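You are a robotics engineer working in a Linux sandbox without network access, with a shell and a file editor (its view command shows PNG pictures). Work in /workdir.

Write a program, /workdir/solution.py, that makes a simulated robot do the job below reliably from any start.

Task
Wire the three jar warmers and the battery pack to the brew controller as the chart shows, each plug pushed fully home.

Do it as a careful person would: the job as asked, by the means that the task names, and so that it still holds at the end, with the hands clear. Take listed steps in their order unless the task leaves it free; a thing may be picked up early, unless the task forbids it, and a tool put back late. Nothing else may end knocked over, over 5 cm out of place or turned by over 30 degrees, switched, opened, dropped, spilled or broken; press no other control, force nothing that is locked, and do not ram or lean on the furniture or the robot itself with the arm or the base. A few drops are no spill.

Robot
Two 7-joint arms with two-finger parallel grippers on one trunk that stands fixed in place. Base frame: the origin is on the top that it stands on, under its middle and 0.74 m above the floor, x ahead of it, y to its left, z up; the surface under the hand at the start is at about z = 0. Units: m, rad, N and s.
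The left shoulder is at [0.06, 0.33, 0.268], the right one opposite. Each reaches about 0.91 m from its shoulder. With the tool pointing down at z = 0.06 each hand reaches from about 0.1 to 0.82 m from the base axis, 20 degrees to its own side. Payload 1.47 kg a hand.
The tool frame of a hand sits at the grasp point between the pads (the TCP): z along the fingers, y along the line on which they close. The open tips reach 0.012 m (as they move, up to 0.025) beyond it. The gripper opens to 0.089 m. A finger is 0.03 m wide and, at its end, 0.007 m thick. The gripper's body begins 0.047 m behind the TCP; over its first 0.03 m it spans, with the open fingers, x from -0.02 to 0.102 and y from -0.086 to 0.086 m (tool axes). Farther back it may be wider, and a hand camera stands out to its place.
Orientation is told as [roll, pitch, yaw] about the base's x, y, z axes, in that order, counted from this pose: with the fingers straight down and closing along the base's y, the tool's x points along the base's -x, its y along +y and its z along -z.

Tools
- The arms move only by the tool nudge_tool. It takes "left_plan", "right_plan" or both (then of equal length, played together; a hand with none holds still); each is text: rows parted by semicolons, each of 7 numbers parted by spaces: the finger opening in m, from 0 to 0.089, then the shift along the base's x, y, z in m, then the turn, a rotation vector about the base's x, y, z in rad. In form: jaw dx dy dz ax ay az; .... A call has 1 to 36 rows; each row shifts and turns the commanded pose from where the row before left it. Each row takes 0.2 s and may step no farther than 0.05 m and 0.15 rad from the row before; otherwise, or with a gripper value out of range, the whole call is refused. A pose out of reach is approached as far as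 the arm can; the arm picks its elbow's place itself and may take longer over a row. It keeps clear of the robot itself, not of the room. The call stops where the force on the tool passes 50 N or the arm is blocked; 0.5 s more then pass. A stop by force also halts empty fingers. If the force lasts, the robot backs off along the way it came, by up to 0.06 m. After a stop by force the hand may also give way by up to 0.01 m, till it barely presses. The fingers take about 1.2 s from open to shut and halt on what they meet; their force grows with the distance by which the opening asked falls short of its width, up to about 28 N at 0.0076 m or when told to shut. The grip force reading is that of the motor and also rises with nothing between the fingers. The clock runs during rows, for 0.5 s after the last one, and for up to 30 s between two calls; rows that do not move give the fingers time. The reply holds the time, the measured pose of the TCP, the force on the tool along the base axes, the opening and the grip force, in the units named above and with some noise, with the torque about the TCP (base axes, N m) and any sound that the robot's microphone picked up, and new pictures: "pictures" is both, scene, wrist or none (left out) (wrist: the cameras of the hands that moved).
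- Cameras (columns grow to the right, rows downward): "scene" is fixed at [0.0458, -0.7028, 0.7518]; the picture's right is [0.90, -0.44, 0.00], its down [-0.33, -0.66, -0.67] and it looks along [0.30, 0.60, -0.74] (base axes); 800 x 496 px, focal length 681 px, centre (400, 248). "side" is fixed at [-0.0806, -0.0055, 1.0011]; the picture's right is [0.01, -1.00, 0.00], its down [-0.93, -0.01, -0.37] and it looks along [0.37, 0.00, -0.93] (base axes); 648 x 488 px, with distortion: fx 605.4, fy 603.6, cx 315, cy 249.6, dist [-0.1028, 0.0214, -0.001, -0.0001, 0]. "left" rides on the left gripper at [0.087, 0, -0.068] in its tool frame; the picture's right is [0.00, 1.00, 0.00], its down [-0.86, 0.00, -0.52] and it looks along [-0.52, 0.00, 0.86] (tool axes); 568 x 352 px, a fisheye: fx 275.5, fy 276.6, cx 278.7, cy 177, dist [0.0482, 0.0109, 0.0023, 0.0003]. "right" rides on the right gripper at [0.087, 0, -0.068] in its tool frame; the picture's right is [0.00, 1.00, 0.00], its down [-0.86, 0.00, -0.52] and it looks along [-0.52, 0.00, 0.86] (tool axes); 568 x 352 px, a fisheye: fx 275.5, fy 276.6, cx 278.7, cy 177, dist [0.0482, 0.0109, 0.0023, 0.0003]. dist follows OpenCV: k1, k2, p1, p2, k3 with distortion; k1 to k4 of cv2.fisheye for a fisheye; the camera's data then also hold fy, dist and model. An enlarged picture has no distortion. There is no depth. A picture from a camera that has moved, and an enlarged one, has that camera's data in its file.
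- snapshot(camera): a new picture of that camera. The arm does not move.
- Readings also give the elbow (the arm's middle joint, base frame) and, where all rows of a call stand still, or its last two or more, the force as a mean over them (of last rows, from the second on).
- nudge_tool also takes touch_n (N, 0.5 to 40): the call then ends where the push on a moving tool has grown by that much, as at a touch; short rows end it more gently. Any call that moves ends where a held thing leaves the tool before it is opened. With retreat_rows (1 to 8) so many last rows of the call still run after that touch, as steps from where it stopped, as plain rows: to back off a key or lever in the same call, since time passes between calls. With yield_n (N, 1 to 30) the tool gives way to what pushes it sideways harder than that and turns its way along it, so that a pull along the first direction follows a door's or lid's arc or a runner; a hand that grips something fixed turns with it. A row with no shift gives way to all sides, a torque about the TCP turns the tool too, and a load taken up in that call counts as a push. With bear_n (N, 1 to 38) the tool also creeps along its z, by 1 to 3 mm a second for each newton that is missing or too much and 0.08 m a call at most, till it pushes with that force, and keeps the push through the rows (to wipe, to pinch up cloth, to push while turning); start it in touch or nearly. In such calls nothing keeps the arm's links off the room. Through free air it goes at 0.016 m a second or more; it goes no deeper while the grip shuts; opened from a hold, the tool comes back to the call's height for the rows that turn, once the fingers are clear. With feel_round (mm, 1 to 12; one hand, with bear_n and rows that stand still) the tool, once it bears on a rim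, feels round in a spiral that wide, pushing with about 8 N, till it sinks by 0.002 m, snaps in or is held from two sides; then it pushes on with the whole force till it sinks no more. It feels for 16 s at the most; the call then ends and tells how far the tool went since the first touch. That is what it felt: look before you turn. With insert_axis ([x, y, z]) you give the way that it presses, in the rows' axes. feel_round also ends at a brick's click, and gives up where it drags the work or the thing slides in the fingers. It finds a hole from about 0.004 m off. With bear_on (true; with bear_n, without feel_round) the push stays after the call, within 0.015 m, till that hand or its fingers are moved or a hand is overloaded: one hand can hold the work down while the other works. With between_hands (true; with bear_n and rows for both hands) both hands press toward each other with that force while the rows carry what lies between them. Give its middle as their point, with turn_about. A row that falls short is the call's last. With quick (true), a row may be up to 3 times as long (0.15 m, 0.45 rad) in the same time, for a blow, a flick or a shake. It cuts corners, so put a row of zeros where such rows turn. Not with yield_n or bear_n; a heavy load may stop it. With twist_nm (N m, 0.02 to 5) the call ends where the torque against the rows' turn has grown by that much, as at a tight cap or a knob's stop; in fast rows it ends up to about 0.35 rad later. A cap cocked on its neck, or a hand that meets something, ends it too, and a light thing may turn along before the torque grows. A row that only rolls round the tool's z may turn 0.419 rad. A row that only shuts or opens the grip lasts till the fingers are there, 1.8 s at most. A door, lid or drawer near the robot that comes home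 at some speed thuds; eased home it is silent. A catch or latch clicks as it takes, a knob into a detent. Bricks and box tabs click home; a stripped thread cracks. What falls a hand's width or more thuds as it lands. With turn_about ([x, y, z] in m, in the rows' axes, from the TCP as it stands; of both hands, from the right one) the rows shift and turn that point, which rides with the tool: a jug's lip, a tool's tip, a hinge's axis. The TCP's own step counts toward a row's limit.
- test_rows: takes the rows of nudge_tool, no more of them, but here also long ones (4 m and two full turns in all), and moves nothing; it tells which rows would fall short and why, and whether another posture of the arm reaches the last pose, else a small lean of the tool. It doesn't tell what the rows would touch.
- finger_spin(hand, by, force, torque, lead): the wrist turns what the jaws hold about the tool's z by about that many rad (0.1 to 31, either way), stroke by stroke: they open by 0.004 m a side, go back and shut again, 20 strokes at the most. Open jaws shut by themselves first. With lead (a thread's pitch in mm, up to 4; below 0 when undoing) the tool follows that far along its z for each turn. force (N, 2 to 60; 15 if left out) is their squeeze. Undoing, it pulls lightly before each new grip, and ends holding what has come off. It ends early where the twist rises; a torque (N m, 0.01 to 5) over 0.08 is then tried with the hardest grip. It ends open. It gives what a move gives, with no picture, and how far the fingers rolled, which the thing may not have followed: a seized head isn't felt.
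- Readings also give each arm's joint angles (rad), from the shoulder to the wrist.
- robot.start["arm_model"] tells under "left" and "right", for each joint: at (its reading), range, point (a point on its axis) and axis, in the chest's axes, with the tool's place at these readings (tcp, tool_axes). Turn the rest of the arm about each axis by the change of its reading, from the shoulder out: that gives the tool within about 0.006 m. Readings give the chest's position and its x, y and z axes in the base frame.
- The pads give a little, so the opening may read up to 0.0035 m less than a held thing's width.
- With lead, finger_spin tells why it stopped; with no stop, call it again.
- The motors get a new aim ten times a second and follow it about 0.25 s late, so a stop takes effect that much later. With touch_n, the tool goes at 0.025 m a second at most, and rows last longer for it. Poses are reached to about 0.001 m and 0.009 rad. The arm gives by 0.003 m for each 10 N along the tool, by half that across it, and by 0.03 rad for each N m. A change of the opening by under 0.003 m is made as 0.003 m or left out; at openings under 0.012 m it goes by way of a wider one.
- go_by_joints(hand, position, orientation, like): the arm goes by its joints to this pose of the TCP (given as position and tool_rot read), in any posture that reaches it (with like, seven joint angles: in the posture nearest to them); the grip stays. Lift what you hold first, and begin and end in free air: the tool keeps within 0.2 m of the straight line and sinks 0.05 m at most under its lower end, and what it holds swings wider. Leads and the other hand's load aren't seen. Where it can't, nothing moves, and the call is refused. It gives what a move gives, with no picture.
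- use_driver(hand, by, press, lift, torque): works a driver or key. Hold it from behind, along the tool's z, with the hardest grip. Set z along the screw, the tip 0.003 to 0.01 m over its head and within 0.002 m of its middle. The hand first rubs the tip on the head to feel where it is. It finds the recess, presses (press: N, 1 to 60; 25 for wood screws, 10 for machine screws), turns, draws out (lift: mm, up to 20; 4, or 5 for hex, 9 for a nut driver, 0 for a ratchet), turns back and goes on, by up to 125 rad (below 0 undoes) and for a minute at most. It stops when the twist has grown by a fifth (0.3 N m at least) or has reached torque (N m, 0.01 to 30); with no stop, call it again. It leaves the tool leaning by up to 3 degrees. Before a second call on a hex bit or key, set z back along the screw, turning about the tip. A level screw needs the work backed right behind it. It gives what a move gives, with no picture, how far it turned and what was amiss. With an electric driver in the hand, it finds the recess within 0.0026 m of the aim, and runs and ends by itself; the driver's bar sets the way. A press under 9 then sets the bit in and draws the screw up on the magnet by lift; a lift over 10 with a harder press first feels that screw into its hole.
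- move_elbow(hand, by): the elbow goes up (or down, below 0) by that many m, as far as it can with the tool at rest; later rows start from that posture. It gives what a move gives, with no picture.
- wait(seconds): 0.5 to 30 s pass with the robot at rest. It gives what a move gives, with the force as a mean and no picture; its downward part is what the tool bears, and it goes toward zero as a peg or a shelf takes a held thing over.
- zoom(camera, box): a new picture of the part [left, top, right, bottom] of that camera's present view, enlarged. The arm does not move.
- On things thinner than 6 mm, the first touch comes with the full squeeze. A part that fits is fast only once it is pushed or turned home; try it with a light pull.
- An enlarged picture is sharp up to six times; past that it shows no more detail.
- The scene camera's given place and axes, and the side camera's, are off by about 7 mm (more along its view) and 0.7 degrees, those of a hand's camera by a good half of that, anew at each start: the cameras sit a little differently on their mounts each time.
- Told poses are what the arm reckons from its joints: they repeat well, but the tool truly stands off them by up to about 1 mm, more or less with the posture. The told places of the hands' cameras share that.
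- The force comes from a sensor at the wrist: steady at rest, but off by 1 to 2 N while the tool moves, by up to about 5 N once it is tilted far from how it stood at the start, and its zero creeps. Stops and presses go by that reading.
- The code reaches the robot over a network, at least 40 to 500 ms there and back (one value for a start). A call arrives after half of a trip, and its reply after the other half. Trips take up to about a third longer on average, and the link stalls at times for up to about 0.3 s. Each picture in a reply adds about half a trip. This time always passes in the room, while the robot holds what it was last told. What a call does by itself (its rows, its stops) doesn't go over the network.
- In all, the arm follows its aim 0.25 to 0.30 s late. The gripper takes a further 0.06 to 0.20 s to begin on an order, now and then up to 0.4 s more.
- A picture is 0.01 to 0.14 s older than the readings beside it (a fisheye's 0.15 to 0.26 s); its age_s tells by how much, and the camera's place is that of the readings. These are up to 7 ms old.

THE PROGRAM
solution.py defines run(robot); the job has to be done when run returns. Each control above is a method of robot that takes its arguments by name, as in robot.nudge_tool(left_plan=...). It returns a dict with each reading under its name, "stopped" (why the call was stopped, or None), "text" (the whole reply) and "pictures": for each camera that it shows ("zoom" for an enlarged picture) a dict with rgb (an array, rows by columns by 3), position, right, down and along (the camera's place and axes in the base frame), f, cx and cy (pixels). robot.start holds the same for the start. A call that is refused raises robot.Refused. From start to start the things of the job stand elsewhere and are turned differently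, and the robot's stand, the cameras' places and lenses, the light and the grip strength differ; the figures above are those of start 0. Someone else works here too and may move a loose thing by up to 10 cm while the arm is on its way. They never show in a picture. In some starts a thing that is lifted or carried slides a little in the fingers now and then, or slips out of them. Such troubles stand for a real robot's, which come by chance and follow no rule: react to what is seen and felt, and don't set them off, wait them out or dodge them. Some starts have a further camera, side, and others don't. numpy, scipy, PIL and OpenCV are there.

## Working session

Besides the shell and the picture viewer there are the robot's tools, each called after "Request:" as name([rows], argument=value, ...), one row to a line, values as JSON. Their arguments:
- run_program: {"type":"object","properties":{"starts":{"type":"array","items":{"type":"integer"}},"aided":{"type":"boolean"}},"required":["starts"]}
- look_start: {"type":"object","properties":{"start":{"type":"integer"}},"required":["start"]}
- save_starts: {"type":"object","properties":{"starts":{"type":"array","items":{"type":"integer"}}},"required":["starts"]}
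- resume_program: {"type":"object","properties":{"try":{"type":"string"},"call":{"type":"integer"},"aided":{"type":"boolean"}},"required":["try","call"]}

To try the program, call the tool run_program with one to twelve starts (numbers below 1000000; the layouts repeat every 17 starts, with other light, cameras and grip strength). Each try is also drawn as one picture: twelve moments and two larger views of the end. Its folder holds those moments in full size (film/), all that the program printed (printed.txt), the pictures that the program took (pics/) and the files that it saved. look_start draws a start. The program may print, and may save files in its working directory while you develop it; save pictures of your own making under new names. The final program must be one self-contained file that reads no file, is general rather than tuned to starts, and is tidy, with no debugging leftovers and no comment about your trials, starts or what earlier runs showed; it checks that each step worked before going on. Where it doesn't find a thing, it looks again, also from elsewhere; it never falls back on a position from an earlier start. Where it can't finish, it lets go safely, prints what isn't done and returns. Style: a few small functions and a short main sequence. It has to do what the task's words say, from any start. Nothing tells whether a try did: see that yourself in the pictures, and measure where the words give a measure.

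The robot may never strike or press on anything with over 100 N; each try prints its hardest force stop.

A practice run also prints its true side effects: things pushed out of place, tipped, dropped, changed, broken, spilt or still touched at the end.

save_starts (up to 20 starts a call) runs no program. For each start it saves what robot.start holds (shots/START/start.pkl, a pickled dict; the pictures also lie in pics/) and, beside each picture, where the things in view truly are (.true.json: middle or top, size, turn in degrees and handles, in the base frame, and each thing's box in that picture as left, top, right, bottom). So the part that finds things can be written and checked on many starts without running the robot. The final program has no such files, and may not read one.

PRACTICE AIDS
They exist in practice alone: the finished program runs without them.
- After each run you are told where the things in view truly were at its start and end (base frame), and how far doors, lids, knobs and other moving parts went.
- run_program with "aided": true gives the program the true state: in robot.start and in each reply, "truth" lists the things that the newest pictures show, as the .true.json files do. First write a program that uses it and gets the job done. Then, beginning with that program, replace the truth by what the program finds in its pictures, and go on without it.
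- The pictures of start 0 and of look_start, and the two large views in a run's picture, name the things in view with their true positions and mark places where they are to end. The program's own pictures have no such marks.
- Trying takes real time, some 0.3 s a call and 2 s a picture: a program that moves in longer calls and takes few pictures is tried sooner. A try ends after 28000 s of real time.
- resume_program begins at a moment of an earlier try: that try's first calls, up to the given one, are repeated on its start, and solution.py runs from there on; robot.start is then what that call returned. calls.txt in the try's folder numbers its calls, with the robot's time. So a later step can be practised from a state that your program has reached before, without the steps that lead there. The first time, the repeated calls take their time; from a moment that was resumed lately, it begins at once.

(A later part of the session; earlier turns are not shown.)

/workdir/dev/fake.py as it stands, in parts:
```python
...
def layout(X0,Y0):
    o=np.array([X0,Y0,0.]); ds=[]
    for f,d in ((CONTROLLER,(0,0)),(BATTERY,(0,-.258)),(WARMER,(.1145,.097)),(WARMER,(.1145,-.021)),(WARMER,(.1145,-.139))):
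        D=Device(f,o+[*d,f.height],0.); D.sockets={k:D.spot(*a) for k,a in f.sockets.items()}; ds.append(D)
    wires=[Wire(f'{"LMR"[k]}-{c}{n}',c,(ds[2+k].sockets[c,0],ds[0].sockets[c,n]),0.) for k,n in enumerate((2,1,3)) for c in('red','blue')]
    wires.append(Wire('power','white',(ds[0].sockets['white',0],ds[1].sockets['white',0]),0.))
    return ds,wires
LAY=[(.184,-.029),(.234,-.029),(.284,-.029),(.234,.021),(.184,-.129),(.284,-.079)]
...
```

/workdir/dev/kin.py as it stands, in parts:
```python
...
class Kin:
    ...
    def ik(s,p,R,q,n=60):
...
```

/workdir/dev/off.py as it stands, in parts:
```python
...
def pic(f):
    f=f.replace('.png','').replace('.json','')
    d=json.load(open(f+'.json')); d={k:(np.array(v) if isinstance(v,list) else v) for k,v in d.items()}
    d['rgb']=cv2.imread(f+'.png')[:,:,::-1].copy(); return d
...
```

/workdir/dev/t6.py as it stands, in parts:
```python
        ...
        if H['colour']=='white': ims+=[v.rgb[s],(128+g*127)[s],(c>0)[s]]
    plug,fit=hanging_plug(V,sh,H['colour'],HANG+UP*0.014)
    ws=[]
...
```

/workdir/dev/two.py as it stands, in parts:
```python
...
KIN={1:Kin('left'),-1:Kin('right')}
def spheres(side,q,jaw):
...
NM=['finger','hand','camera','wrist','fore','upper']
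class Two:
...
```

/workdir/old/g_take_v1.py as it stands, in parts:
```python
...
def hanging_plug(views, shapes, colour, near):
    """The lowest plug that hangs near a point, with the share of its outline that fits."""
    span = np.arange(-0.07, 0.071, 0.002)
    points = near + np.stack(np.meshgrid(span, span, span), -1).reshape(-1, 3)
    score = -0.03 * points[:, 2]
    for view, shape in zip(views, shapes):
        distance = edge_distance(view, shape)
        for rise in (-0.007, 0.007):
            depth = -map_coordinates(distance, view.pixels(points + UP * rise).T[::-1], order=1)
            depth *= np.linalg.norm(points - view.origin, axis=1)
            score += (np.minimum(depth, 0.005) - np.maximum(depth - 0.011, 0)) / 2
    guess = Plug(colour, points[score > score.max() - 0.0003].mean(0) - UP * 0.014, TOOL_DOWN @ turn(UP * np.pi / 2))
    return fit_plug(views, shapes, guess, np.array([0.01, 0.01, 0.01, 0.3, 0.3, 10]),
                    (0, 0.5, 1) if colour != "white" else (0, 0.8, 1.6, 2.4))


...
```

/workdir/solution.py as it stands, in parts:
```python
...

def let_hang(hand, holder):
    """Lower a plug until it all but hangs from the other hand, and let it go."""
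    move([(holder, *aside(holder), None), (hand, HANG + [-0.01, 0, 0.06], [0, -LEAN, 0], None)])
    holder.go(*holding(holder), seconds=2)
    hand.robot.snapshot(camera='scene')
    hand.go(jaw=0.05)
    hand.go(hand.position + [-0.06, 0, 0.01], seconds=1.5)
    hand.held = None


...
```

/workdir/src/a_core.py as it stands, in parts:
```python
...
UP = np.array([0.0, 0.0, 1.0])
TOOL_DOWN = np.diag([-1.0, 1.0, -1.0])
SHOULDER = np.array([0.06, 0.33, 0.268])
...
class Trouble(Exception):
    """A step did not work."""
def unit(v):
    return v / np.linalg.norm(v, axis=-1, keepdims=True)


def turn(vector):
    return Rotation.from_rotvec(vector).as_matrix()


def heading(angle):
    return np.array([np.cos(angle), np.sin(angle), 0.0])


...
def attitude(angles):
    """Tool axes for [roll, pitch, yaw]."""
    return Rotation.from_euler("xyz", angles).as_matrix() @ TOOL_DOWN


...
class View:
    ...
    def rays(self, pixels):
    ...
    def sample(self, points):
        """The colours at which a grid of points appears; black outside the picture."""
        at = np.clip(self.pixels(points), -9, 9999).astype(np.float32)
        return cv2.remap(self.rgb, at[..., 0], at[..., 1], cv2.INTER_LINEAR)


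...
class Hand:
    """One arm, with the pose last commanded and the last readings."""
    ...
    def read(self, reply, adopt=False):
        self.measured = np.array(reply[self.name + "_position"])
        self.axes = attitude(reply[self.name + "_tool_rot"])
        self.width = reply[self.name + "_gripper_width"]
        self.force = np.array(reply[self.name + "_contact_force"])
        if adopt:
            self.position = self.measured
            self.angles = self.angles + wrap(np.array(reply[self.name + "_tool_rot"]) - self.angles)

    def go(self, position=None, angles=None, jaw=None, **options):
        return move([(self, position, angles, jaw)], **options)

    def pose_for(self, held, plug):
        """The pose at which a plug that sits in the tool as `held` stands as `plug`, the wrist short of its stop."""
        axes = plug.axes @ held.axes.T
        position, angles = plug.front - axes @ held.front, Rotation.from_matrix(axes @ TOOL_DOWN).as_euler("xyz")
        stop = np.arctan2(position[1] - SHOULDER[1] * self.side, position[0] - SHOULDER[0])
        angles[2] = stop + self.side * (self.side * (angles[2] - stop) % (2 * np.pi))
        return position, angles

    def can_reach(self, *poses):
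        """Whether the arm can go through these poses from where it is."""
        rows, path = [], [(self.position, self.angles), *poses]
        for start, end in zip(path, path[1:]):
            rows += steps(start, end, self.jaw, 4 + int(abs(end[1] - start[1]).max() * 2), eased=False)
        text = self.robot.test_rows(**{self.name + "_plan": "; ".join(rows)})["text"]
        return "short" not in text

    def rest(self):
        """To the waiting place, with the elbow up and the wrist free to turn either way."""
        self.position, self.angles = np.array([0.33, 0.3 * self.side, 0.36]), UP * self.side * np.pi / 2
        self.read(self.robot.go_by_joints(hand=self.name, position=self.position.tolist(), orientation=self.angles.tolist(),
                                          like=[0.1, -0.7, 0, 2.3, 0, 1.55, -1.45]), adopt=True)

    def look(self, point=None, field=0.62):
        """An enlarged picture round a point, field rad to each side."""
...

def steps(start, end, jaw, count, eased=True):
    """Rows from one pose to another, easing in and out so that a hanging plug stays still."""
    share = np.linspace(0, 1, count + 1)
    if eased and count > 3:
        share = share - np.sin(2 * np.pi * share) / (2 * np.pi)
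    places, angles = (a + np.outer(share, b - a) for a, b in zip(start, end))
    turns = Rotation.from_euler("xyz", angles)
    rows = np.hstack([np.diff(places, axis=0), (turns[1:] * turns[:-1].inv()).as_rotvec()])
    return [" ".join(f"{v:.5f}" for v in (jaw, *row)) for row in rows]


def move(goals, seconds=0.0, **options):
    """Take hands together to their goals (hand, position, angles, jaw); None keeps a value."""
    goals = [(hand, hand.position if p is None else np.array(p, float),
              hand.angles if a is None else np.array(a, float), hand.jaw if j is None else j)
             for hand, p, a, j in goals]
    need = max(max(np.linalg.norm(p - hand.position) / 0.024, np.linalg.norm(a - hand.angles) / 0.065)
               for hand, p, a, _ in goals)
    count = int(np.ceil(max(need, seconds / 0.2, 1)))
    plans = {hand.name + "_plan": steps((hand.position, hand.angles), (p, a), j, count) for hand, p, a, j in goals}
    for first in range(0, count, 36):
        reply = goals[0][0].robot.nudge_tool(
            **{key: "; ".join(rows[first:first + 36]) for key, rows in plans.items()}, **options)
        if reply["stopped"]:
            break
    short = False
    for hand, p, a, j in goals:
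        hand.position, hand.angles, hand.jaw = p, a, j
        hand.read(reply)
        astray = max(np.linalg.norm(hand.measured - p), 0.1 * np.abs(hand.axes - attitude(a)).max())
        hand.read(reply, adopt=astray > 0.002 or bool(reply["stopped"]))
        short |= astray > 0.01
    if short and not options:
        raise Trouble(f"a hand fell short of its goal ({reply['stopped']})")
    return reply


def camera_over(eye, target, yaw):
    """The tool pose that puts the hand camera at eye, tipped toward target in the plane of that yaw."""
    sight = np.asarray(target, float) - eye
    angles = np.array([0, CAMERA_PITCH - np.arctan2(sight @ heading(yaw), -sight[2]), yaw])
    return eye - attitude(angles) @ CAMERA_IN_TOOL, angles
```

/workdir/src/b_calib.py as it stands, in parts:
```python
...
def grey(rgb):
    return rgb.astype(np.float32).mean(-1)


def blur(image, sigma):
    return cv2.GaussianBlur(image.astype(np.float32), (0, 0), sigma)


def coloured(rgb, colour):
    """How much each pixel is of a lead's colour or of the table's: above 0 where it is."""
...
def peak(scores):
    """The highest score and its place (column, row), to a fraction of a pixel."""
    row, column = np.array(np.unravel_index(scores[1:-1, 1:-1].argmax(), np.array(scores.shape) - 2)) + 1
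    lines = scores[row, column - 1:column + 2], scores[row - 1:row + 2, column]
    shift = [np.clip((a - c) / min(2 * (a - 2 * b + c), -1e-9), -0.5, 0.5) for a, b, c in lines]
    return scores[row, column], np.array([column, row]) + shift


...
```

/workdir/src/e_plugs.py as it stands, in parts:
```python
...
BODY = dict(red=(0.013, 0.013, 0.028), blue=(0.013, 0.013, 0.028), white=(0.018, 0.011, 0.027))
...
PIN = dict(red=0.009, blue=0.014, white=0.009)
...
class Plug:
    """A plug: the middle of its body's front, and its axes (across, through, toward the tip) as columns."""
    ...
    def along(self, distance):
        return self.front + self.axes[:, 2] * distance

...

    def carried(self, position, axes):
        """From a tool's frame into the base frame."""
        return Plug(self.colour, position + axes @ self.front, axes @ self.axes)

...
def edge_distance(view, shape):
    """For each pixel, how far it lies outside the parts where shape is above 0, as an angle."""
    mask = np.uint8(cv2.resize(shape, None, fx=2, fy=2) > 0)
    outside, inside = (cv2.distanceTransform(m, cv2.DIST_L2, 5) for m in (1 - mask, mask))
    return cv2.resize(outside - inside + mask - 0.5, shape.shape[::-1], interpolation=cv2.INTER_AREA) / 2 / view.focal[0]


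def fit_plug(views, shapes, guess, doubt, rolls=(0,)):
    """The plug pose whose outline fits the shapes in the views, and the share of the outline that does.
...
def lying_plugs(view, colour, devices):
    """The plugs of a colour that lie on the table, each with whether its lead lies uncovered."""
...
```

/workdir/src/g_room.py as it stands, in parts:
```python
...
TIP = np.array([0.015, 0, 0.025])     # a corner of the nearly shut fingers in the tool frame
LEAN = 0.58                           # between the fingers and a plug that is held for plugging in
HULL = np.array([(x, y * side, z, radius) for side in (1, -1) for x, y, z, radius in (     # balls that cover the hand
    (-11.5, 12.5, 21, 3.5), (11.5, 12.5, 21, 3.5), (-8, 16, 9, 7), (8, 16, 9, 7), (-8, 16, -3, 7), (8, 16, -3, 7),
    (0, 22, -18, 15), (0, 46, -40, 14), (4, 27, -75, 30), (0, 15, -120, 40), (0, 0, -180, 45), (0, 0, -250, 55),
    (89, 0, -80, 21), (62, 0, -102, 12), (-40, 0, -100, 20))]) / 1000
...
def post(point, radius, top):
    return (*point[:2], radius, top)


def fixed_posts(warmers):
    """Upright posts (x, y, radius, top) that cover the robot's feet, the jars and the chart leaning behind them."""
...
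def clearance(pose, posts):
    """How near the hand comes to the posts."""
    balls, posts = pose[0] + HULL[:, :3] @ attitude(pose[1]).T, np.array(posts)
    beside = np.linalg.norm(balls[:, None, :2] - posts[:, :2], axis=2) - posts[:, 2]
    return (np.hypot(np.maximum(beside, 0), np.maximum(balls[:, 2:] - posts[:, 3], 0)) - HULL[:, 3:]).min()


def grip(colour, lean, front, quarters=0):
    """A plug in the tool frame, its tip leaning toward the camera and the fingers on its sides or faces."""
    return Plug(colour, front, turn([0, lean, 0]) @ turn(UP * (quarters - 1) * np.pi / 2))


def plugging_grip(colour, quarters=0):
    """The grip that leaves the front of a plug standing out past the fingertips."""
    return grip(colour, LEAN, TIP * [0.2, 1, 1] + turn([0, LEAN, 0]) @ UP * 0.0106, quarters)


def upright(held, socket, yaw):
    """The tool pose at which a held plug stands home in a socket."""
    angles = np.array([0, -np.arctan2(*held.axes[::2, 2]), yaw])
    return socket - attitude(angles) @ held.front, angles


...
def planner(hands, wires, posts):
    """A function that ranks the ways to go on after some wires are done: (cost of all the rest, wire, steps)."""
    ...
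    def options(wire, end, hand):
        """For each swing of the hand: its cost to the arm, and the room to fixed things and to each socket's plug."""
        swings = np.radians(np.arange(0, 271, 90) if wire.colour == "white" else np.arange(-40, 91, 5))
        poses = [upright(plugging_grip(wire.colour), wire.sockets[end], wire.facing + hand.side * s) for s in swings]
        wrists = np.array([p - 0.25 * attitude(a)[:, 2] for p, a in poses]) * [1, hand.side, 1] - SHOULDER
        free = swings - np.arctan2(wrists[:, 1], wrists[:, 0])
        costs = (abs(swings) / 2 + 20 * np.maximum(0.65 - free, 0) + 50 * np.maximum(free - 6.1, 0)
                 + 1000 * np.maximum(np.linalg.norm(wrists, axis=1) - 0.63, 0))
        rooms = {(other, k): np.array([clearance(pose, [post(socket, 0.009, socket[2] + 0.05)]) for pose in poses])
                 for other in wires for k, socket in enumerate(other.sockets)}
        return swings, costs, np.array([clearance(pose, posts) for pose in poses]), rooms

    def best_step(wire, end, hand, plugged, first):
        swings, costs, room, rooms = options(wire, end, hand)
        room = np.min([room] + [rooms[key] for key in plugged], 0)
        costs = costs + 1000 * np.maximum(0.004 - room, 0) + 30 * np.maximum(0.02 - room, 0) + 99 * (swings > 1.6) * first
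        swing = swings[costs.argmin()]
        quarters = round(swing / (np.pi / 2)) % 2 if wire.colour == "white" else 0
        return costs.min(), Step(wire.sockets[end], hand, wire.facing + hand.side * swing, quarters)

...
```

```bash
cd /workdir && python - <<'EOF'
p='/workdir/src/g_room.py'; s=open(p).read()
s=s.replace('''    (-11.5, 12.5, 21, 3.5), (11.5, 12.5, 21, 3.5), (-8, 16, 9, 7), (8, 16, 9, 7), (-8, 16, -3, 7), (8, 16, -3, 7),
    (0, 22, -18, 15),''','''    (-11.5, 11, 21, 3.5), (11.5, 11, 21, 3.5), (-8, 14.5, 9, 7), (8, 14.5, 9, 7), (-8, 14.5, -3, 7), (8, 14.5, -3, 7),
    (0, 20, -22, 15),''')
s=s.replace('post(socket, 0.009, socket[2] + 0.05)','post(socket, 0.008, socket[2] + 0.045)').replace('np.maximum(0.004 - room, 0) + 30 * np.maximum(0.02 - room, 0)','np.maximum(0.002 - room, 0) + 30 * np.maximum(0.015 - room, 0)')
open(p,'w').write(s)
EOF
cat > src/h_pick.py <<'EOF'


# ---------------------------------------------------------------- picking a lead up

def pick_pose(hand, plug, tilt):
    """The pose for gripping a lying plug with the hand tilted back over its cord, and the plug in that grip."""
    held = grip(plug.colour, np.pi / 2 - tilt, np.zeros(3))
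    held.front = TIP * [-1, 1, 1] + held.axes @ [0, plug.front[2] - 0.0015, 0.03 - 0.018 * tilt]
    return hand.pose_for(held, plug), held


def finger_room(view, plug):
    """The share of bare table where the fingers come down beside a lying plug."""
    half = BODY[plug.colour][0] / 2
    across, back = np.meshgrid(np.outer([1, -1], np.linspace(0.005, 0.018, 12) + half), np.linspace(-0.036, 0, 24))
    points = plug.front + across[..., None] * plug.axes[:, 0] + back[..., None] * plug.axes[:, 2]
    return np.mean(coloured(view.sample(points), "wood") > 0)


def pick_options(hand, view, colour, room):
    """The ways for a hand to take a lead seen in a view: (merit, hand, plug, tilt)."""
    options = []
    for plug, uncovered in lying_plugs(view, colour, room.devices):
        for tilt in (0.45, 0.26, 0.05):
            pose, _ = pick_pose(hand, plug, tilt)
            gap = clearance(pose, room.posts)
            if gap > 0.003:
                merit = uncovered + 3 * finger_room(view, plug) + min(gap, 0.03) * 30 + tilt
                options.append((merit - abs(np.hypot(*(plug.front - SHOULDER * [1, hand.side, 1])[:2]) - 0.35), hand, plug, tilt))
    return options


def find_lead(room, colour):
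    """The best way to take a lead of a colour: (hand, plug, tilt). The table is searched from several places."""
    for x, y, z in ((0.31, 0.28, 0.45), (0.2, 0.2, 0.4), (0.45, 0.3, 0.4)):
        eyes = [np.array([x, room.middle + y * hand.side, z]) for hand in room.hands]
        move([(hand, *camera_over(eye, eye * [1, 1, 0], hand.side * np.pi / 2), 0.089) for hand, eye in zip(room.hands, eyes)])
        options = [option for hand in room.hands for option in pick_options(hand, hand.look(), colour, room)]
        for _, hand, plug, tilt in sorted(options, key=lambda option: -option[0]):
            position, angles = pick_pose(hand, plug, tilt)[0]
            if hand.can_reach((position + UP * 0.2, angles), (position, angles)):
                return hand, plug, tilt
    raise Trouble(f"no {colour} lead was found within reach")


def pick(room, colour):
    """Take a lead by one plug, after a close look, and lift it clear of the table."""
    hand, plug, tilt = find_lead(room, colour)
    room.other(hand).go(*waiting(room.other(hand)))
    middle = plug.along(-0.03)
    hand.go(*camera_over(middle * [1, 1, 0] + UP * 0.26, middle, pick_pose(hand, plug, tilt)[0][1][2]))
    again = [p for p, _ in lying_plugs(hand.look(), colour, room.devices) if np.linalg.norm(p.front - plug.front) < 0.008]
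    if not again:
        raise Trouble("the lead has moved")
    (position, angles), held = pick_pose(hand, again[0], tilt)
    hand.go(position + UP * 0.07, angles, BODY[colour][0] + 0.013)
    hand.go(position + UP * 0.016, seconds=1)
    if hand.go(position, seconds=1, touch_n=8)["stopped"]:
        raise Trouble("the fingers met something on the way down")
    hand.grip(held)
    hand.go(hand.position * [1, 1, 0] + UP * 0.5, seconds=5)
    return hand
EOF
cat > src/i_hang.py <<'EOF'


# ---------------------------------------------------------------- changing the grip

HANG = np.array([0.33, 0, 0.23])      # where a free plug is to hang
LIFT = 0.07                           # takes a hanging plug out of the way, to see what is behind it


def changed(view, before):
    """Above 0 where a view shows something that was not there before; light and shade count for little."""
    pixels = np.dstack(np.meshgrid(*map(np.arange, view.rgb.shape[1::-1]))).astype(np.float32)
    new, old = (np.log(blur(rgb, 0.8) + 20) for rgb in (view.rgb, before.sample(view.origin + view.rays(pixels) * 0.35)))
    fine_new, fine_old = (grey(image) - blur(grey(image), 4) for image in (new, old))
    shift = peak(cv2.matchTemplate(fine_old[95:-95, 95:-95], fine_new[100:-100, 100:-100], cv2.TM_CCOEFF_NORMED))[1] - 5
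    old = cv2.remap(old, pixels + np.float32(shift), None, cv2.INTER_CUBIC)
    old += cv2.resize(median_filter((new - old)[4::8, 4::8], (3, 25, 1)), new.shape[1::-1])
    allowed = 0.08 + 0.7 * np.linalg.norm(np.gradient(old, axis=(0, 1)), axis=0)
    votes = np.clip(2 * (abs(new - old) / allowed).max(-1) - 2, -1, 1)
    return cv2.morphologyEx(cv2.GaussianBlur(votes, (0, 0), 1.2, sigmaY=2.5), cv2.MORPH_CLOSE, np.ones((15, 5)))


def hanging_plug(views, shapes, colour, near):
    """The lowest plug that hangs near a point, with the share of its outline that fits."""
    span = np.arange(-0.07, 0.071, 0.002)
    points = near + np.stack(np.meshgrid(span, span, span), -1).reshape(-1, 3)
    score = -0.03 * points[:, 2]
    for view, shape in zip(views, shapes):
        distance = edge_distance(view, shape)
        for rise in (-0.007, 0.007):
            depth = -map_coordinates(distance, view.pixels(points + UP * rise).T[::-1], order=1)
            depth *= np.linalg.norm(points - view.origin, axis=1)
            score += (np.minimum(depth, 0.005) - np.maximum(depth - 0.011, 0)) / 2
    guess = Plug(colour, points[score > score.max() - 0.0003].mean(0) - UP * 0.014, TOOL_DOWN @ turn(UP * np.pi / 2))
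    return fit_plug(views, shapes, guess, np.array([0.01, 0.01, 0.01, 0.3, 0.3, 10]),
                    (0, 0.5, 1) if colour != "white" else (0, 0.8, 1.6, 2.4))


def holding(hand, point, turned=False):
    """The pose from which the lead's other plug hangs at a point; turned gives that plug most of a quarter turn."""
    angles = np.array([0, 0.8, hand.side * 2.8] if turned else [0, 1.05, hand.side * np.pi / 2])
    plug = hand.held.carried(np.zeros(3), attitude(angles))
    half_bend = np.arccos(plug.axes[2, 2]) / 2
    sag = 0.058 * (heading(angles[2]) * np.sin(half_bend) - UP * np.cos(half_bend)) - UP * 0.279
    return point - plug.along(-0.037) - sag, angles


def aside(hand):
    return HANG + [0.04, 0.13 * hand.side, 0.17], np.array([0, 1.05, hand.side * np.pi / 2])


def catch(catcher, holder, quarters):
    """Grip the plug that hangs below the holder, on its sides (quarters 0) or faces (1), ready for plugging in."""
    colour, near = holder.held.colour, HANG + UP * 0.014
    turned = colour == "white" and quarters == holder.held.quarters()
    poses = [camera_over(near - heading(yaw) * 0.18 + UP * 0.125, near - UP * 0.0, yaw)
             for yaw in (-0.6 * catcher.side, 0.25 * catcher.side)]
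    holder.go(*holding(holder, HANG + UP * LIFT, turned), seconds=4.2)
    backs, views = [], []
    for pose in poses:
        catcher.go(*pose, 0.089)
        backs.append(catcher.look(near, 0.42))
    holder.go(*holding(holder, HANG, turned), seconds=2)
    catcher.robot.wait(seconds=5)
    for pose in poses[::-1]:
        catcher.go(*pose)
        views.append(catcher.look(near, 0.42))
    plug, fit = hanging_plug(views, list(map(changed, views, backs[::-1])), colour, near)
    grips = [plugging_grip(colour, q) for q in range(4) if colour != "white" or q % 2 == quarters]
    held = min(grips, key=lambda g: abs(catcher.pose_for(g, plug)[1][2] - 0.1 * catcher.side))
    position, angles = catcher.pose_for(held, plug)
    note_catch(catcher, colour, backs[::-1], views, plug, fit, position, angles)
    catcher.go(position - heading(angles[2]) * 0.04, angles, 0.045)
    catcher.go(position, seconds=1.2)
    catcher.grip(held)
    note_grip(catcher, 'caught')


def change_places(rising, sinking):
    """With a plug in each hand, bring the lower hand on top."""
    sinking.go(*aside(sinking), seconds=2)
    move([(hand, HANG + [0, 0.115 * hand.side, 0.07], [0, -LEAN, 0], None) for hand in (rising, sinking)])
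    move([(rising, *aside(rising), None), (sinking, HANG + [-0.01, 0, 0.06], [0, -LEAN, 0], None)])
    rising.go(*holding(rising, HANG), seconds=2)


def let_hang(hand):
    """Let go of a plug that all but hangs from the other hand."""
    hand.held = None
    hand.go(jaw=0.05)
    hand.go(hand.position + [-0.06, 0, 0.01], seconds=1.5)
EOF
cat > src/j_plug.py <<'EOF'


# ---------------------------------------------------------------- plugging in

def press_home(hand, step):
    """Push the held plug into its socket until it snaps in."""
    position, angles = upright(hand.held, step.socket, step.yaw)
    note_grip(hand, 'hover', step.socket)
    for force in (20, 36):
        reply = hand.go(seconds=1, bear_n=force, feel_round=4, insert_axis=[0, 0, -1])
        print('pressed', force, hand.measured - position)
        if "snap" in reply["text"]:
            break
    note_grip(hand, 'pressed', step.socket)
    hand.held = None
    hand.go(jaw=hand.width + 0.005)
    hand.go(hand.position - heading(step.yaw) * 0.015 + UP * 0.05, seconds=1.2)


def plug_first(step, holder):
    """Plug one end in while the other hand keeps the cord above it."""
    hand = step.hand
    position, angles = upright(hand.held, step.socket, step.yaw)
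    ahead = 0.04 + 0.09 * max(np.sin(step.yaw * hand.side), 0)
    above = step.socket + [ahead, 0, -0.035 - 0.45 * ahead]
    for height in (0.18, PIN[hand.held.colour] + 0.003):
        move([(hand, position + UP * height, angles, None), (holder, *holding(holder, above + UP * height), None)], seconds=3)
    hand.robot.snapshot(camera='scene')
    press_home(hand, step)
    hand.go(hand.position + [-0.06, 0, 0.16], seconds=2)
    hand.go(*waiting(hand))


def plug_second(step):
    """Plug the other end in."""
    hand = step.hand
    position, angles = upright(hand.held, step.socket, step.yaw)
    hand.go(position + UP * 0.11, angles, seconds=4)
    hand.go(position + UP * (PIN[hand.held.colour] + 0.003), seconds=2)
    hand.robot.snapshot(camera='scene')
    press_home(hand, step)
    hand.go(hand.position + UP * 0.2, seconds=2)
    hand.go(*waiting(hand))


def connect(room, wire, steps):
    """Lay one wire."""
    first, second = steps
    quarters = {step.hand: step.quarters for step in steps}
    picker = pick(room, wire.colour)
    other = room.other(picker)
    catch(other, picker, quarters[other])
    change_places(other, picker)
    let_hang(picker)
    catch(picker, other, quarters[picker])
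    if first.hand is other:
        change_places(picker, other)
    plug_first(first, second.hand)
    plug_second(second)


class Room:
    """The hands, the devices, and the posts that the hands keep clear of."""

    def __init__(self, hands, devices):
        self.hands, self.devices = hands, devices
        self.posts = fixed_posts(devices[2:])
        self.middle = devices[0].origin[1] - 0.02

    def other(self, hand):
        return self.hands[hand.side > 0]
EOF
python - <<'EOF'
p='/workdir/src/a_core.py'; s=open(p).read()
s=s.replace('''        self.position, self.angles = np.array([0.33, 0.3 * self.side, 0.36]), UP * self.side * np.pi / 2
''','''        self.position, self.angles = waiting(self)
''')
s=s.replace('''    def pose_for(self''','''    def grip(self, held):
        """Shut the fingers on a plug that is to sit in them as `held`."""
        self.go(jaw=0)
        if abs(self.width - BODY[held.colour][held.quarters()]) > 0.003:
            raise Trouble("the plug was not gripped")
        self.held = held

    def pose_for(self''')
s=s.replace('''def steps(start''','''def waiting(hand):
    return np.array([0.33, 0.3 * hand.side, 0.36]), UP * hand.side * np.pi / 2


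def rows_between(start''').replace('rows += steps(','rows += rows_between(').replace('"_plan": steps(','"_plan": rows_between(')
open(p,'w').write(s)
p='/workdir/src/e_plugs.py'; s=open(p).read()
s=s.replace('''    def carried(self''','''    def quarters(self):
        """For a plug in a tool's frame: 0 if the fingers are on its sides, 1 if on its faces."""
        return int(abs(self.axes[1, 1]) > 0.7)

    def carried(self''')
open(p,'w').write(s)
EOF
cat > dev/dry.py <<'EOF'
from two import *
import two as T2
from fake import layout,LAY
import builtins
VERB=len(sys.argv)>1 and 'v' in sys.argv[1]
def dub(a,da,b,db):
    # cord length needed between two plug rears with exit directions
    best=9
    for k in (0.02,0.035,0.05):
        t=np.linspace(0,1,30)[:,None]; P=[a,a+da*k*1.5,b+db*k*1.5,b]
        c=(1-t)**3*P[0]+3*t*(1-t)**2*P[1]+3*t*t*(1-t)*P[2]+t**3*P[3]
        if k==0.035: best=np.linalg.norm(np.diff(c,axis=0),axis=1).sum()
    return best
class Bot:
    def __init__(s):
        s.q={};s.p={};s.R={};s.w={1:.089,-1:.089};s.hands=[];s.posts=None;s.anchor=None;s.t=0;s.worst={}
        for d in(1,-1): s.place(d,np.array([.33,.3*d,.36]),attitude(UP*d*np.pi/2),np.array([0.1,-0.7,0,2.3,0,1.55,-1.45]))
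        pc=pic('/workdir/shots/0/pics/000_left'); s.start=s.rep()|dict(pictures=dict(left=pc,right=pc))
    def place(s,d,p,R,q):
        s.p[d],s.R[d]=p,R; s.q[d],ok=KIN[d].ik(p,R,q); return ok
    def rep(s):
        r=dict(stopped=None,text='snap')
        for d,n in((1,'left'),(-1,'right')):
            r|={n+'_position':s.p[d],n+'_tool_rot':Rotation.from_matrix(s.R[d]@TOOL_DOWN).as_euler('xyz'),n+'_gripper_width':s.w[d],n+'_contact_force':[0,0,0]}
        return r
    def go_by_joints(s,hand,position,orientation,like):
        s.place(1 if hand=='left' else -1,np.array(position),attitude(orientation),np.array(like,float)); return s.rep()
    def wait(s,seconds): s.t+=seconds; return s.rep()
    def snapshot(s,camera): pass
    def test_rows(s,**k): return dict(text='')
    def nudge_tool(s,**k):
        import inspect
        fr=[f for f in inspect.stack() if f.function not in('nudge_tool','move','go','grip')][0]; name=f'{fr.function}:{fr.lineno}'
        rows={d:np.array([[float(x) for x in r.split()] for r in k[n+'_plan'].split(';')]) for d,n in((1,'left'),(-1,'right')) if n+'_plan' in k}
        N=len(next(iter(rows.values()))); s.t+=N*.2+.8; gap=(9,);bad=set();cord=0;room=9;sing=9
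        for i in range(N):
            for d,r in rows.items():
                s.w[d]=max(r[i,0],0.013)
                if np.linalg.norm(r[i,1:4])>.05 or np.linalg.norm(r[i,4:])>.15: bad.add('row')
                if not s.place(d,s.p[d]+r[i,1:4],turn(r[i,4:])@s.R[d],s.q[d]): bad.add(d)
                sing=min(sing,abs(s.q[d][5]))
            if i%2 and i<N-1: continue
            a,b=spheres(1,s.q[1],s.w[1]),spheres(-1,s.q[-1],s.w[-1])
            D=np.linalg.norm(a[:,None,:3]-b[None,:,:3],axis=2)-a[:,None,3]-b[None,:,3]; x,y=np.unravel_index(D.argmin(),D.shape)
            gap=min(gap,(round(float(D.min()),3),NM[int(a[x,4])],NM[int(b[y,4])]))
            ends=[h.held.carried(s.p[h.side],s.R[h.side]) for h in s.hands if h.held]+([s.anchor] if s.anchor else [])
            if len(ends)==2: cord=max(cord,dub(ends[0].along(-.037),-ends[0].axes[:,2],ends[1].along(-.037),-ends[1].axes[:,2]))
            for d in rows: room=min(room,clearance((s.p[d],Rotation.from_matrix(s.R[d]@TOOL_DOWN).as_euler('xyz')),s.posts))
        flag=gap[0]<0.03 or bad or cord>0.285 or room<0.006 or sing<0.2
        if flag or VERB: builtins.print('    ',name,'gap',gap,'cord %.3f room %.3f q6 %.2f'%(cord,room,sing),bad or '')
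        return s.rep()
def print(*a): pass
def note_grip(*a): pass
def note_catch(*a): pass
import off
G=off.__dict__
Hand.look=lambda *a,**k:None
def _grip(h,held): h.go(jaw=0); h.held=held
Hand.grip=_grip
G.update(print=print,note_grip=note_grip,note_catch=note_catch,changed=lambda *a:None)
def hp(views,shapes,colour,near):
    holder=[h for h in bot.hands if h.held][0]; yaw=holder.angles[2]+np.pi/2*holder.held.quarters()
    return Plug(colour,HANG+[0.01,0,0.005],turn(UP*yaw)@TOOL_DOWN@turn(UP*np.pi/2)),1
G['hanging_plug']=hp
def fpick(room,colour):
    h=room.hands[1 if colour=='white' else PK]; plug=Plug(colour,np.array([.36,.22*h.side+room.middle,.007]),np.column_stack([[h.side,0,0],UP,[0,-h.side,0]]))
    (p,a),held=pick_pose(h,plug,0.45); h.go(p*[1,1,0]+UP*0.5,a,0); h.held=held; return h
G['pick']=fpick
_ph=G['press_home']
def ph(hand,step):
    hand.go(*upright(hand.held,step.socket,step.yaw)); pl=hand.held.carried(hand.position,attitude(hand.angles)); hand.held=None
    bot.anchor=None if bot.anchor else pl; bot.posts=bot.posts
    hand.go(hand.position - heading(step.yaw) * 0.015 + UP * 0.05, seconds=1.2)
G['press_home']=ph
for X0,Y0 in [LAY[int(c)] for c in sys.argv[1] if c.isdigit()]:
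    bot=Bot(); hands=[Hand(bot,'left'),Hand(bot,'right')]; bot.hands=hands
    ds,wires=layout(X0,Y0); room=Room(hands,ds); bot.posts=room.posts; rank=planner(hands,wires,room.posts); done=frozenset()
    builtins.print('LAYOUT',X0,Y0); PK=0
    while rank(done):
        c,w,how=rank(done)[0]; builtins.print('  ',w.name,[(s.hand.name[0],round(np.degrees(s.yaw))) for s in how],'pick',PK,round(bot.t))
        for h in hands: h.rest()
        connect(room,w,how); done|={w}; PK=1-PK
EOF
cd dev && time python dry.py 1
```

```text
LAYOUT 0.234 -0.029
   M-blue1 [('l', 0), ('r', 0)] pick 0 0
     change_places:80 gap (0.078, 'finger', 'camera') cord 0.294 room 0.175 q6 1.26 
     plug_first:27 gap (0.077, 'wrist', 'finger') cord 0.293 room 0.114 q6 0.79 
   R-blue3 [('l', 0), ('r', 0)] pick 1 133
     change_places:80 gap (0.078, 'camera', 'finger') cord 0.294 room 0.175 q6 1.27 
     change_places:80 gap (0.068, 'finger', 'wrist') cord 0.292 room 0.175 q6 1.20 
     ph:71 gap (0.334, 'upper', 'wrist') cord 0.162 room 0.084 q6 0.15 
     ph:73 gap (0.334, 'upper', 'wrist') cord 0.000 room 0.079 q6 0.16 
   L-blue2 [('l', 0), ('r', 0)] pick 0 288
     change_places:80 gap (0.078, 'finger', 'camera') cord 0.294 room 0.175 q6 1.26 
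     plug_first:27 gap (0.077, 'wrist', 'finger') cord 0.293 room 0.114 q6 0.66 
     ph:71 gap (0.303, 'upper', 'wrist') cord 0.193 room 0.061 q6 0.19 
     ph:73 gap (0.303, 'upper', 'wrist') cord 0.000 room 0.054 q6 0.19 
   M-red1 [('l', -5), ('r', 0)] pick 1 422
     change_places:80 gap (0.078, 'camera', 'finger') cord 0.294 room 0.175 q6 1.27 
     change_places:80 gap (0.068, 'finger', 'wrist') cord 0.292 room 0.175 q6 1.20 
   R-red3 [('l', 0), ('r', 0)] pick 0 577
     change_places:80 gap (0.078, 'finger', 'camera') cord 0.294 room 0.175 q6 1.26 
     plug_first:27 gap (0.068, 'wrist', 'finger') cord 0.293 room 0.114 q6 0.80 
   L-red2 [('l', -5), ('r', 0)] pick 1 710
     change_places:80 gap (0.078, 'camera', 'finger') cord 0.294 room 0.175 q6 1.27 
     change_places:80 gap (0.068, 'finger', 'wrist') cord 0.292 room 0.175 q6 1.20 
     plug_first:27 gap (0.072, 'wrist', 'finger') cord 0.250 room 0.013 q6 0.03 
     ph:71 gap (0.074, 'wrist', 'finger') cord 0.261 room 0.013 q6 0.15 
     ph:73 gap (0.074, 'wrist', 'finger') cord 0.261 room 0.013 q6 0.02 
     plug_first:30 gap (0.053, 'camera', 'finger') cord 0.261 room 0.028 q6 0.16 
   power [('r', -90), ('l', 0)] pick 0 865
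     catch:62 gap (0.028, 'wrist', 'fore') cord 0.000 room 0.269 q6 1.14 
     catch:65 gap (0.028, 'wrist', 'fore') cord 0.000 room 0.116 q6 1.29 
     catch:65 gap (0.028, 'wrist', 'fore') cord 0.000 room 0.111 q6 1.02 
     change_places:80 gap (0.054, 'wrist', 'finger') cord 0.293 room 0.175 q6 0.82 
     plug_first:27 gap (0.014, 'wrist', 'wrist') cord 0.293 room 0.081 q6 0.53 
     plug_first:27 gap (0.014, 'wrist', 'wrist') cord 0.248 room 0.081 q6 0.19 
     ph:71 gap (0.023, 'wrist', 'wrist') cord 0.257 room 0.081 q6 0.97 
     ph:73 gap (-0.017, 'wrist', 'wrist') cord 0.257 room 0.081 q6 0.97 
     plug_first:30 gap (-0.021, 'wrist', 'wrist') cord 0.257 room 0.040 q6 1.17 
     plug_first:31 gap (-0.019, 'camera', 'finger') cord 0.257 room 0.041 q6 1.60 
     plug_second:38 gap (-0.057, 'hand', 'camera') cord 0.257 room 0.051 q6 0.19 
real	0m8.368s
user	0m8.335s
sys	0m0.091s
```

```bash
cd /workdir && python - <<'EOF'
p='/workdir/src/g_room.py'; s=open(p).read()
s=s.replace("20 * np.maximum(0.65 - free, 0)","4 * np.maximum(1.15 - free, 0) + 20 * np.maximum(0.65 - free, 0)")
s=s.replace(" + 99 * (swings > 1.6) * first\n","\n        costs += first * np.select([swings < 0.75, abs(swings - np.pi) < 0.1], [0, 5], 99)\n")
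open(p,'w').write(s)
p='/workdir/src/i_hang.py'; s=open(p).read()
a=s.index('def change_places'); b=s.index('def let_hang')
s=s[:a]+'''def change_places(rising, sinking, yaw=0.0):
    """With a plug in each hand, bring the lower hand on top; the other ends at a yaw."""
    sinking.go(*aside(sinking), seconds=2)
    move([(hand, HANG + [0, 0.115 * hand.side, 0.07], [0, -LEAN, angle], None) for hand, angle in ((rising, 0), (sinking, yaw))])
    move([(rising, *aside(rising), None), (sinking, HANG + [-0.01, 0, 0.06], None, None)])


'''+s[b:]
s=s.replace('''def let_hang(hand):
    """Let go of a plug that all but hangs from the other hand."""
''','''def let_hang(hand, holder):
    """Let go of a plug once it all but hangs from the other hand."""
    holder.go(*holding(holder, HANG - UP * 0.01), seconds=2)
''').replace("[0, 0.8, hand.side * 2.8]","[0, 0.7, hand.side * 2.9]").replace("(-0.6 * catcher.side, 0.25 * catcher.side)","(-0.6 * catcher.side, 0.2 * catcher.side)")
open(p,'w').write(s)
p='/workdir/src/j_plug.py'; s=open(p).read()
s=s.replace('''    ahead = 0.04 + 0.09 * max(np.sin(step.yaw * hand.side), 0)
    above = step.socket + [ahead, 0, -0.035 - 0.45 * ahead]
''','''    above = step.socket + [0.04, 0.025 * abs(step.yaw) * holder.side, -0.055 - 0.01 * abs(step.yaw)]
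''').replace('''    let_hang(picker)
''','''    let_hang(picker, other)
''').replace('''    if first.hand is other:
        change_places(picker, other)
''','''    if first.hand is other or abs(first.yaw) > 1:
        change_places(picker, other, first.yaw * (first.hand is other))
        if first.hand is picker:
            change_places(other, picker, first.yaw)
''').replace("hand.go(hand.position + [-0.06, 0, 0.16], seconds=2)","hand.go(hand.position - heading(step.yaw) * 0.05 + UP * 0.16, seconds=2)")
open(p,'w').write(s)
EOF
cd dev && sed -i 's/cord>0.285/cord>0.295/' dry.py && time python dry.py 0234
```

```text
LAYOUT 0.184 -0.029
   L-red2 [('l', 0), ('r', -20)] pick 0 0
     plug_first:26 gap (0.068, 'wrist', 'finger') cord 0.248 room 0.012 q6 0.11 
     ph:71 gap (0.067, 'wrist', 'finger') cord 0.259 room 0.012 q6 0.05 
     ph:73 gap (0.067, 'wrist', 'finger') cord 0.259 room 0.012 q6 0.06 
     plug_first:30 gap (0.01, 'finger', 'finger') cord 0.259 room 0.065 q6 1.02 
   R-red3 [('l', 0), ('r', 15)] pick 1 131
     plug_second:38 gap (0.255, 'upper', 'hand') cord 0.229 room 0.003 q6 0.17 
     ph:71 gap (0.266, 'upper', 'wrist') cord 0.200 room 0.003 q6 0.12 
     ph:73 gap (0.265, 'upper', 'hand') cord 0.000 room -0.000 q6 0.13 
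   M-blue1 [('l', 0), ('r', 5)] pick 0 284
   R-blue3 [('l', 5), ('r', 0)] pick 1 417
   L-blue2 [('l', 0), ('r', 0)] pick 0 567
     plug_first:30 gap (0.021, 'finger', 'finger') cord 0.264 room 0.045 q6 0.97 
   M-red1 [('l', 0), ('r', 0)] pick 1 700
     plug_first:26 gap (0.028, 'wrist', 'finger') cord 0.248 room 0.012 q6 0.60 
     ph:71 gap (0.028, 'wrist', 'finger') cord 0.259 room 0.012 q6 0.73 
     ph:73 gap (0.029, 'wrist', 'finger') cord 0.259 room 0.012 q6 0.61 
     ph:73 gap (0.164, 'upper', 'wrist') cord 0.000 room 0.005 q6 0.79 
   power [('l', 0), ('r', -180)] pick 0 850
     catch:62 gap (0.012, 'fore', 'wrist') cord 0.000 room 0.257 q6 1.22 
     catch:65 gap (0.012, 'fore', 'wrist') cord 0.000 room 0.113 q6 1.32 
     catch:65 gap (0.012, 'fore', 'wrist') cord 0.000 room 0.111 q6 1.07 
     plug_first:26 gap (0.026, 'wrist', 'finger') cord 0.248 room 0.048 q6 0.93 
     ph:71 gap (0.028, 'wrist', 'finger') cord 0.259 room 0.048 q6 0.93 
     ph:73 gap (0.028, 'wrist', 'finger') cord 0.259 room 0.048 q6 0.93 
LAYOUT 0.284 -0.029
   M-red1 [('r', -10), ('l', 0)] pick 0 0
   M-blue1 [('l', 5), ('r', 0)] pick 1 150
   R-red3 [('l', 0), ('r', 0)] pick 0 301
   R-blue3 [('l', 5), ('r', -5)] pick 1 433
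     ph:71 gap (0.314, 'camera', 'wrist') cord 0.162 room 0.113 q6 0.13 
     ph:73 gap (0.301, 'camera', 'wrist') cord 0.000 room 0.102 q6 0.14 
   L-blue2 [('l', 10), ('r', 0)] pick 0 583
     plug_second:38 gap (0.264, 'camera', 'wrist') cord 0.223 room 0.101 q6 0.20 
     ph:71 gap (0.299, 'camera', 'wrist') cord 0.193 room 0.101 q6 0.13 
     ph:73 gap (0.286, 'camera', 'wrist') cord 0.000 room 0.090 q6 0.14 
   L-red2 [('r', -5), ('l', 0)] pick 1 715
   power [('l', 0), ('r', -180)] pick 0 847
     catch:62 gap (0.012, 'fore', 'wrist') cord 0.000 room 0.272 q6 1.22 
     catch:65 gap (0.012, 'fore', 'wrist') cord 0.000 room 0.113 q6 1.32 
     catch:65 gap (0.012, 'fore', 'wrist') cord 0.000 room 0.111 q6 1.07 
LAYOUT 0.234 0.021
   M-blue1 [('l', 0), ('r', 0)] pick 0 0
   R-blue3 [('l', 0), ('r', 0)] pick 1 132
   L-blue2 [('r', 0), ('l', 0)] pick 0 283
   M-red1 [('r', -5), ('l', 0)] pick 1 434
     ph:71 gap (0.327, 'wrist', 'upper') cord 0.165 room 0.078 q6 0.15 
     ph:73 gap (0.326, 'wrist', 'upper') cord 0.000 room 0.072 q6 0.16 
   R-red3 [('l', 0), ('r', 0)] pick 0 566
   L-red2 [('r', -5), ('l', 0)] pick 1 698
     ph:71 gap (0.295, 'wrist', 'upper') cord 0.157 room 0.055 q6 0.19 
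     ph:73 gap (0.295, 'wrist', 'upper') cord 0.000 room 0.048 q6 0.20 
   power [('l', 0), ('r', -180)] pick 0 830
     catch:62 gap (0.012, 'fore', 'wrist') cord 0.000 room 0.272 q6 1.22 
     catch:65 gap (0.012, 'fore', 'wrist') cord 0.000 room 0.113 q6 1.33 
     catch:65 gap (0.012, 'fore', 'wrist') cord 0.000 room 0.111 q6 1.07 
     plug_first:26 gap (0.029, 'wrist', 'finger') cord 0.248 room 0.077 q6 0.79 
LAYOUT 0.184 -0.129
   power [('r', -180), ('l', 270)] pick 0 0
     plug_first:26 gap (-0.041, 'finger', 'wrist') cord 0.220 room 0.051 q6 0.31 
     plug_first:26 gap (-0.041, 'finger', 'wrist') cord 0.220 room 0.053 q6 0.01 
     ph:71 gap (-0.039, 'finger', 'wrist') cord 0.231 room 0.063 q6 1.12 
     ph:73 gap (-0.049, 'camera', 'fore') cord 0.231 room 0.063 q6 1.13 
     plug_first:29 gap (-0.049, 'camera', 'fore') cord 0.231 room 0.069 q6 1.32 
     plug_first:30 gap (-0.015, 'hand', 'finger') cord 0.231 room 0.080 q6 1.58 
     plug_second:37 gap (-0.01, 'wrist', 'hand') cord 0.231 room -0.001 q6 0.01 
     plug_second:37 gap (-0.003, 'wrist', 'camera') cord 0.203 room 0.070 q6 0.53 
   M-blue1 [('l', 0), ('r', 0)] pick 1 181
     plug_second:38 gap (0.351, 'upper', 'wrist') cord 0.180 room 0.052 q6 0.66 {-1}
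     ph:71 gap (0.361, 'upper', 'wrist') cord 0.141 room 0.052 q6 0.66 {-1}
     ph:73 gap (0.362, 'upper', 'wrist') cord 0.000 room 0.052 q6 0.71 {-1}
   R-blue3 [('r', -35), ('l', -10)] pick 0 332
     change_places:82 gap (0.027, 'wrist', 'wrist') cord 0.265 room 0.138 q6 0.88 
     plug_first:26 gap (0.042, 'finger', 'wrist') cord 0.240 room 0.010 q6 0.22 {-1}
     ph:73 gap (0.039, 'finger', 'wrist') cord 0.256 room 0.010 q6 0.51 {-1}
     plug_first:29 gap (0.037, 'hand', 'camera') cord 0.256 room 0.020 q6 0.94 {-1}
     plug_first:30 gap (-0.045, 'camera', 'hand') cord 0.256 room 0.055 q6 1.54 
     plug_second:37 gap (-0.046, 'camera', 'hand') cord 0.256 room -0.001 q6 0.22 
   L-blue2 [('l', 0), ('r', 0)] pick 1 484
     plug_second:37 gap (0.204, 'camera', 'camera') cord 0.264 room 0.020 q6 1.00 {-1}
     plug_second:38 gap (0.375, 'upper', 'wrist') cord 0.223 room 0.020 q6 1.16 {-1}
     ph:71 gap (0.379, 'upper', 'wrist') cord 0.193 room 0.020 q6 1.59 {-1}
     ph:73 gap (0.378, 'upper', 'wrist') cord 0.000 room 0.020 q6 1.57 {-1}
     plug_second:41 gap (0.359, 'camera', 'finger') cord 0.000 room 0.020 q6 1.53 {-1}
   M-red1 [('l', -5), ('r', 10)] pick 0 635
     ph:71 gap (0.29, 'upper', 'wrist') cord 0.165 room 0.022 q6 0.18 
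     ph:73 gap (0.29, 'upper', 'wrist') cord 0.000 room 0.020 q6 0.18 
   R-red3 [('l', -5), ('r', 0)] pick 1 770
     ph:73 gap (0.031, 'wrist', 'upper') cord 0.258 room 0.005 q6 1.07 
     plug_first:29 gap (0.033, 'wrist', 'upper') cord 0.258 room -0.009 q6 1.13 
   L-red2 [('l', -5), ('r', 0)] pick 0 921
real	0m32.373s
user	0m32.202s
sys	0m0.124s
```

```bash
cd /workdir && cat > dev/t8.py <<'EOF'
from two import *
import itertools
def hold(held,angles,point):
    plug=held.carried(np.zeros(3),attitude(angles)); hb=np.arccos(plug.axes[2,2])/2
    sag=0.058*(-unit(plug.axes[:,2]*[1,1,0])*np.sin(hb)-UP*np.cos(hb))-UP*0.279
    ax=np.cross(plug.axes[:,2],UP); Rr=turn(unit(ax)*2*hb); long=Rr@attitude(angles)[:,1]
    return point-plug.along(-0.037)-sag,np.degrees(np.arctan2(long[1],long[0]))%180,np.degrees(2*hb)
pg=grip('white',np.pi/2-0.3,np.zeros(3)); pg.front=TIP*[-1,1,1]+pg.axes@[0,0.004,0.025]
cg=plugging_grip('white')
near=HANG+UP*0.014
res=[]
for roll,pitch,yaw in itertools.product((-0.6,-0.3,0,0.3,0.6),(0.3,0.5,0.7),(2.7,3.0,3.3)):
    out=[]
    for held in(pg,cg):
        T=Two(); T.jaw[-1]=0.089; a=np.array([roll,pitch,yaw]); p,tw,bend=hold(held,a,HANG+UP*LIFT)
        f=T.move('h',{1:(p,a)},n=8,quiet=True)[1]; g=9
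        for y in(0.6,-0.2): g=min(g,T.move('v',{-1:camera_over(near-heading(y)*0.18+UP*0.125,near,y)},n=4,quiet=True)[0])
        g=min(g,T.move('h',{1:(p-UP*LIFT,a)},n=2,quiet=True)[0])
        out+=[round(tw),round(bend),float(g),len(f)]
    if abs(out[0]-85)<25 and abs(out[4]-85)<25: print(roll,pitch,yaw,out)
EOF
cd dev && python t8.py
```

```text
-0.3 0.3 2.7 [86, 89, -0.018, 1, 103, 127, 0.012, 1]
-0.3 0.5 2.7 [85, 78, 0.011, 1, 97, 116, 0.028, 0]
-0.3 0.7 2.7 [84, 66, 0.033, 0, 93, 105, 0.004, 0]
0 0.3 2.7 [65, 90, -0.008, 1, 65, 130, 0.047, 1]
0 0.3 3.0 [82, 90, -0.035, 1, 82, 130, 0.05, 1]
0 0.3 3.3 [99, 90, -0.031, 1, 99, 130, 0.053, 1]
0 0.5 2.7 [65, 79, 0.062, 0, 65, 118, 0.045, 0]
0 0.5 3.0 [82, 79, 0.038, 1, 82, 118, 0.075, 0]
0 0.5 3.3 [99, 79, 0.027, 1, 99, 118, 0.038, 0]
0 0.7 2.7 [65, 67, 0.053, 0, 65, 107, 0.025, 0]
0 0.7 3.0 [82, 67, 0.042, 0, 82, 107, 0.014, 0]
0 0.7 3.3 [99, 67, 0.036, 0, 99, 107, 0.006, 0]
0.3 0.5 3.3 [79, 78, 0.068, 0, 66, 116, 0.04, 0]
0.3 0.7 3.3 [79, 66, 0.043, 0, 71, 105, 0.011, 0]
```

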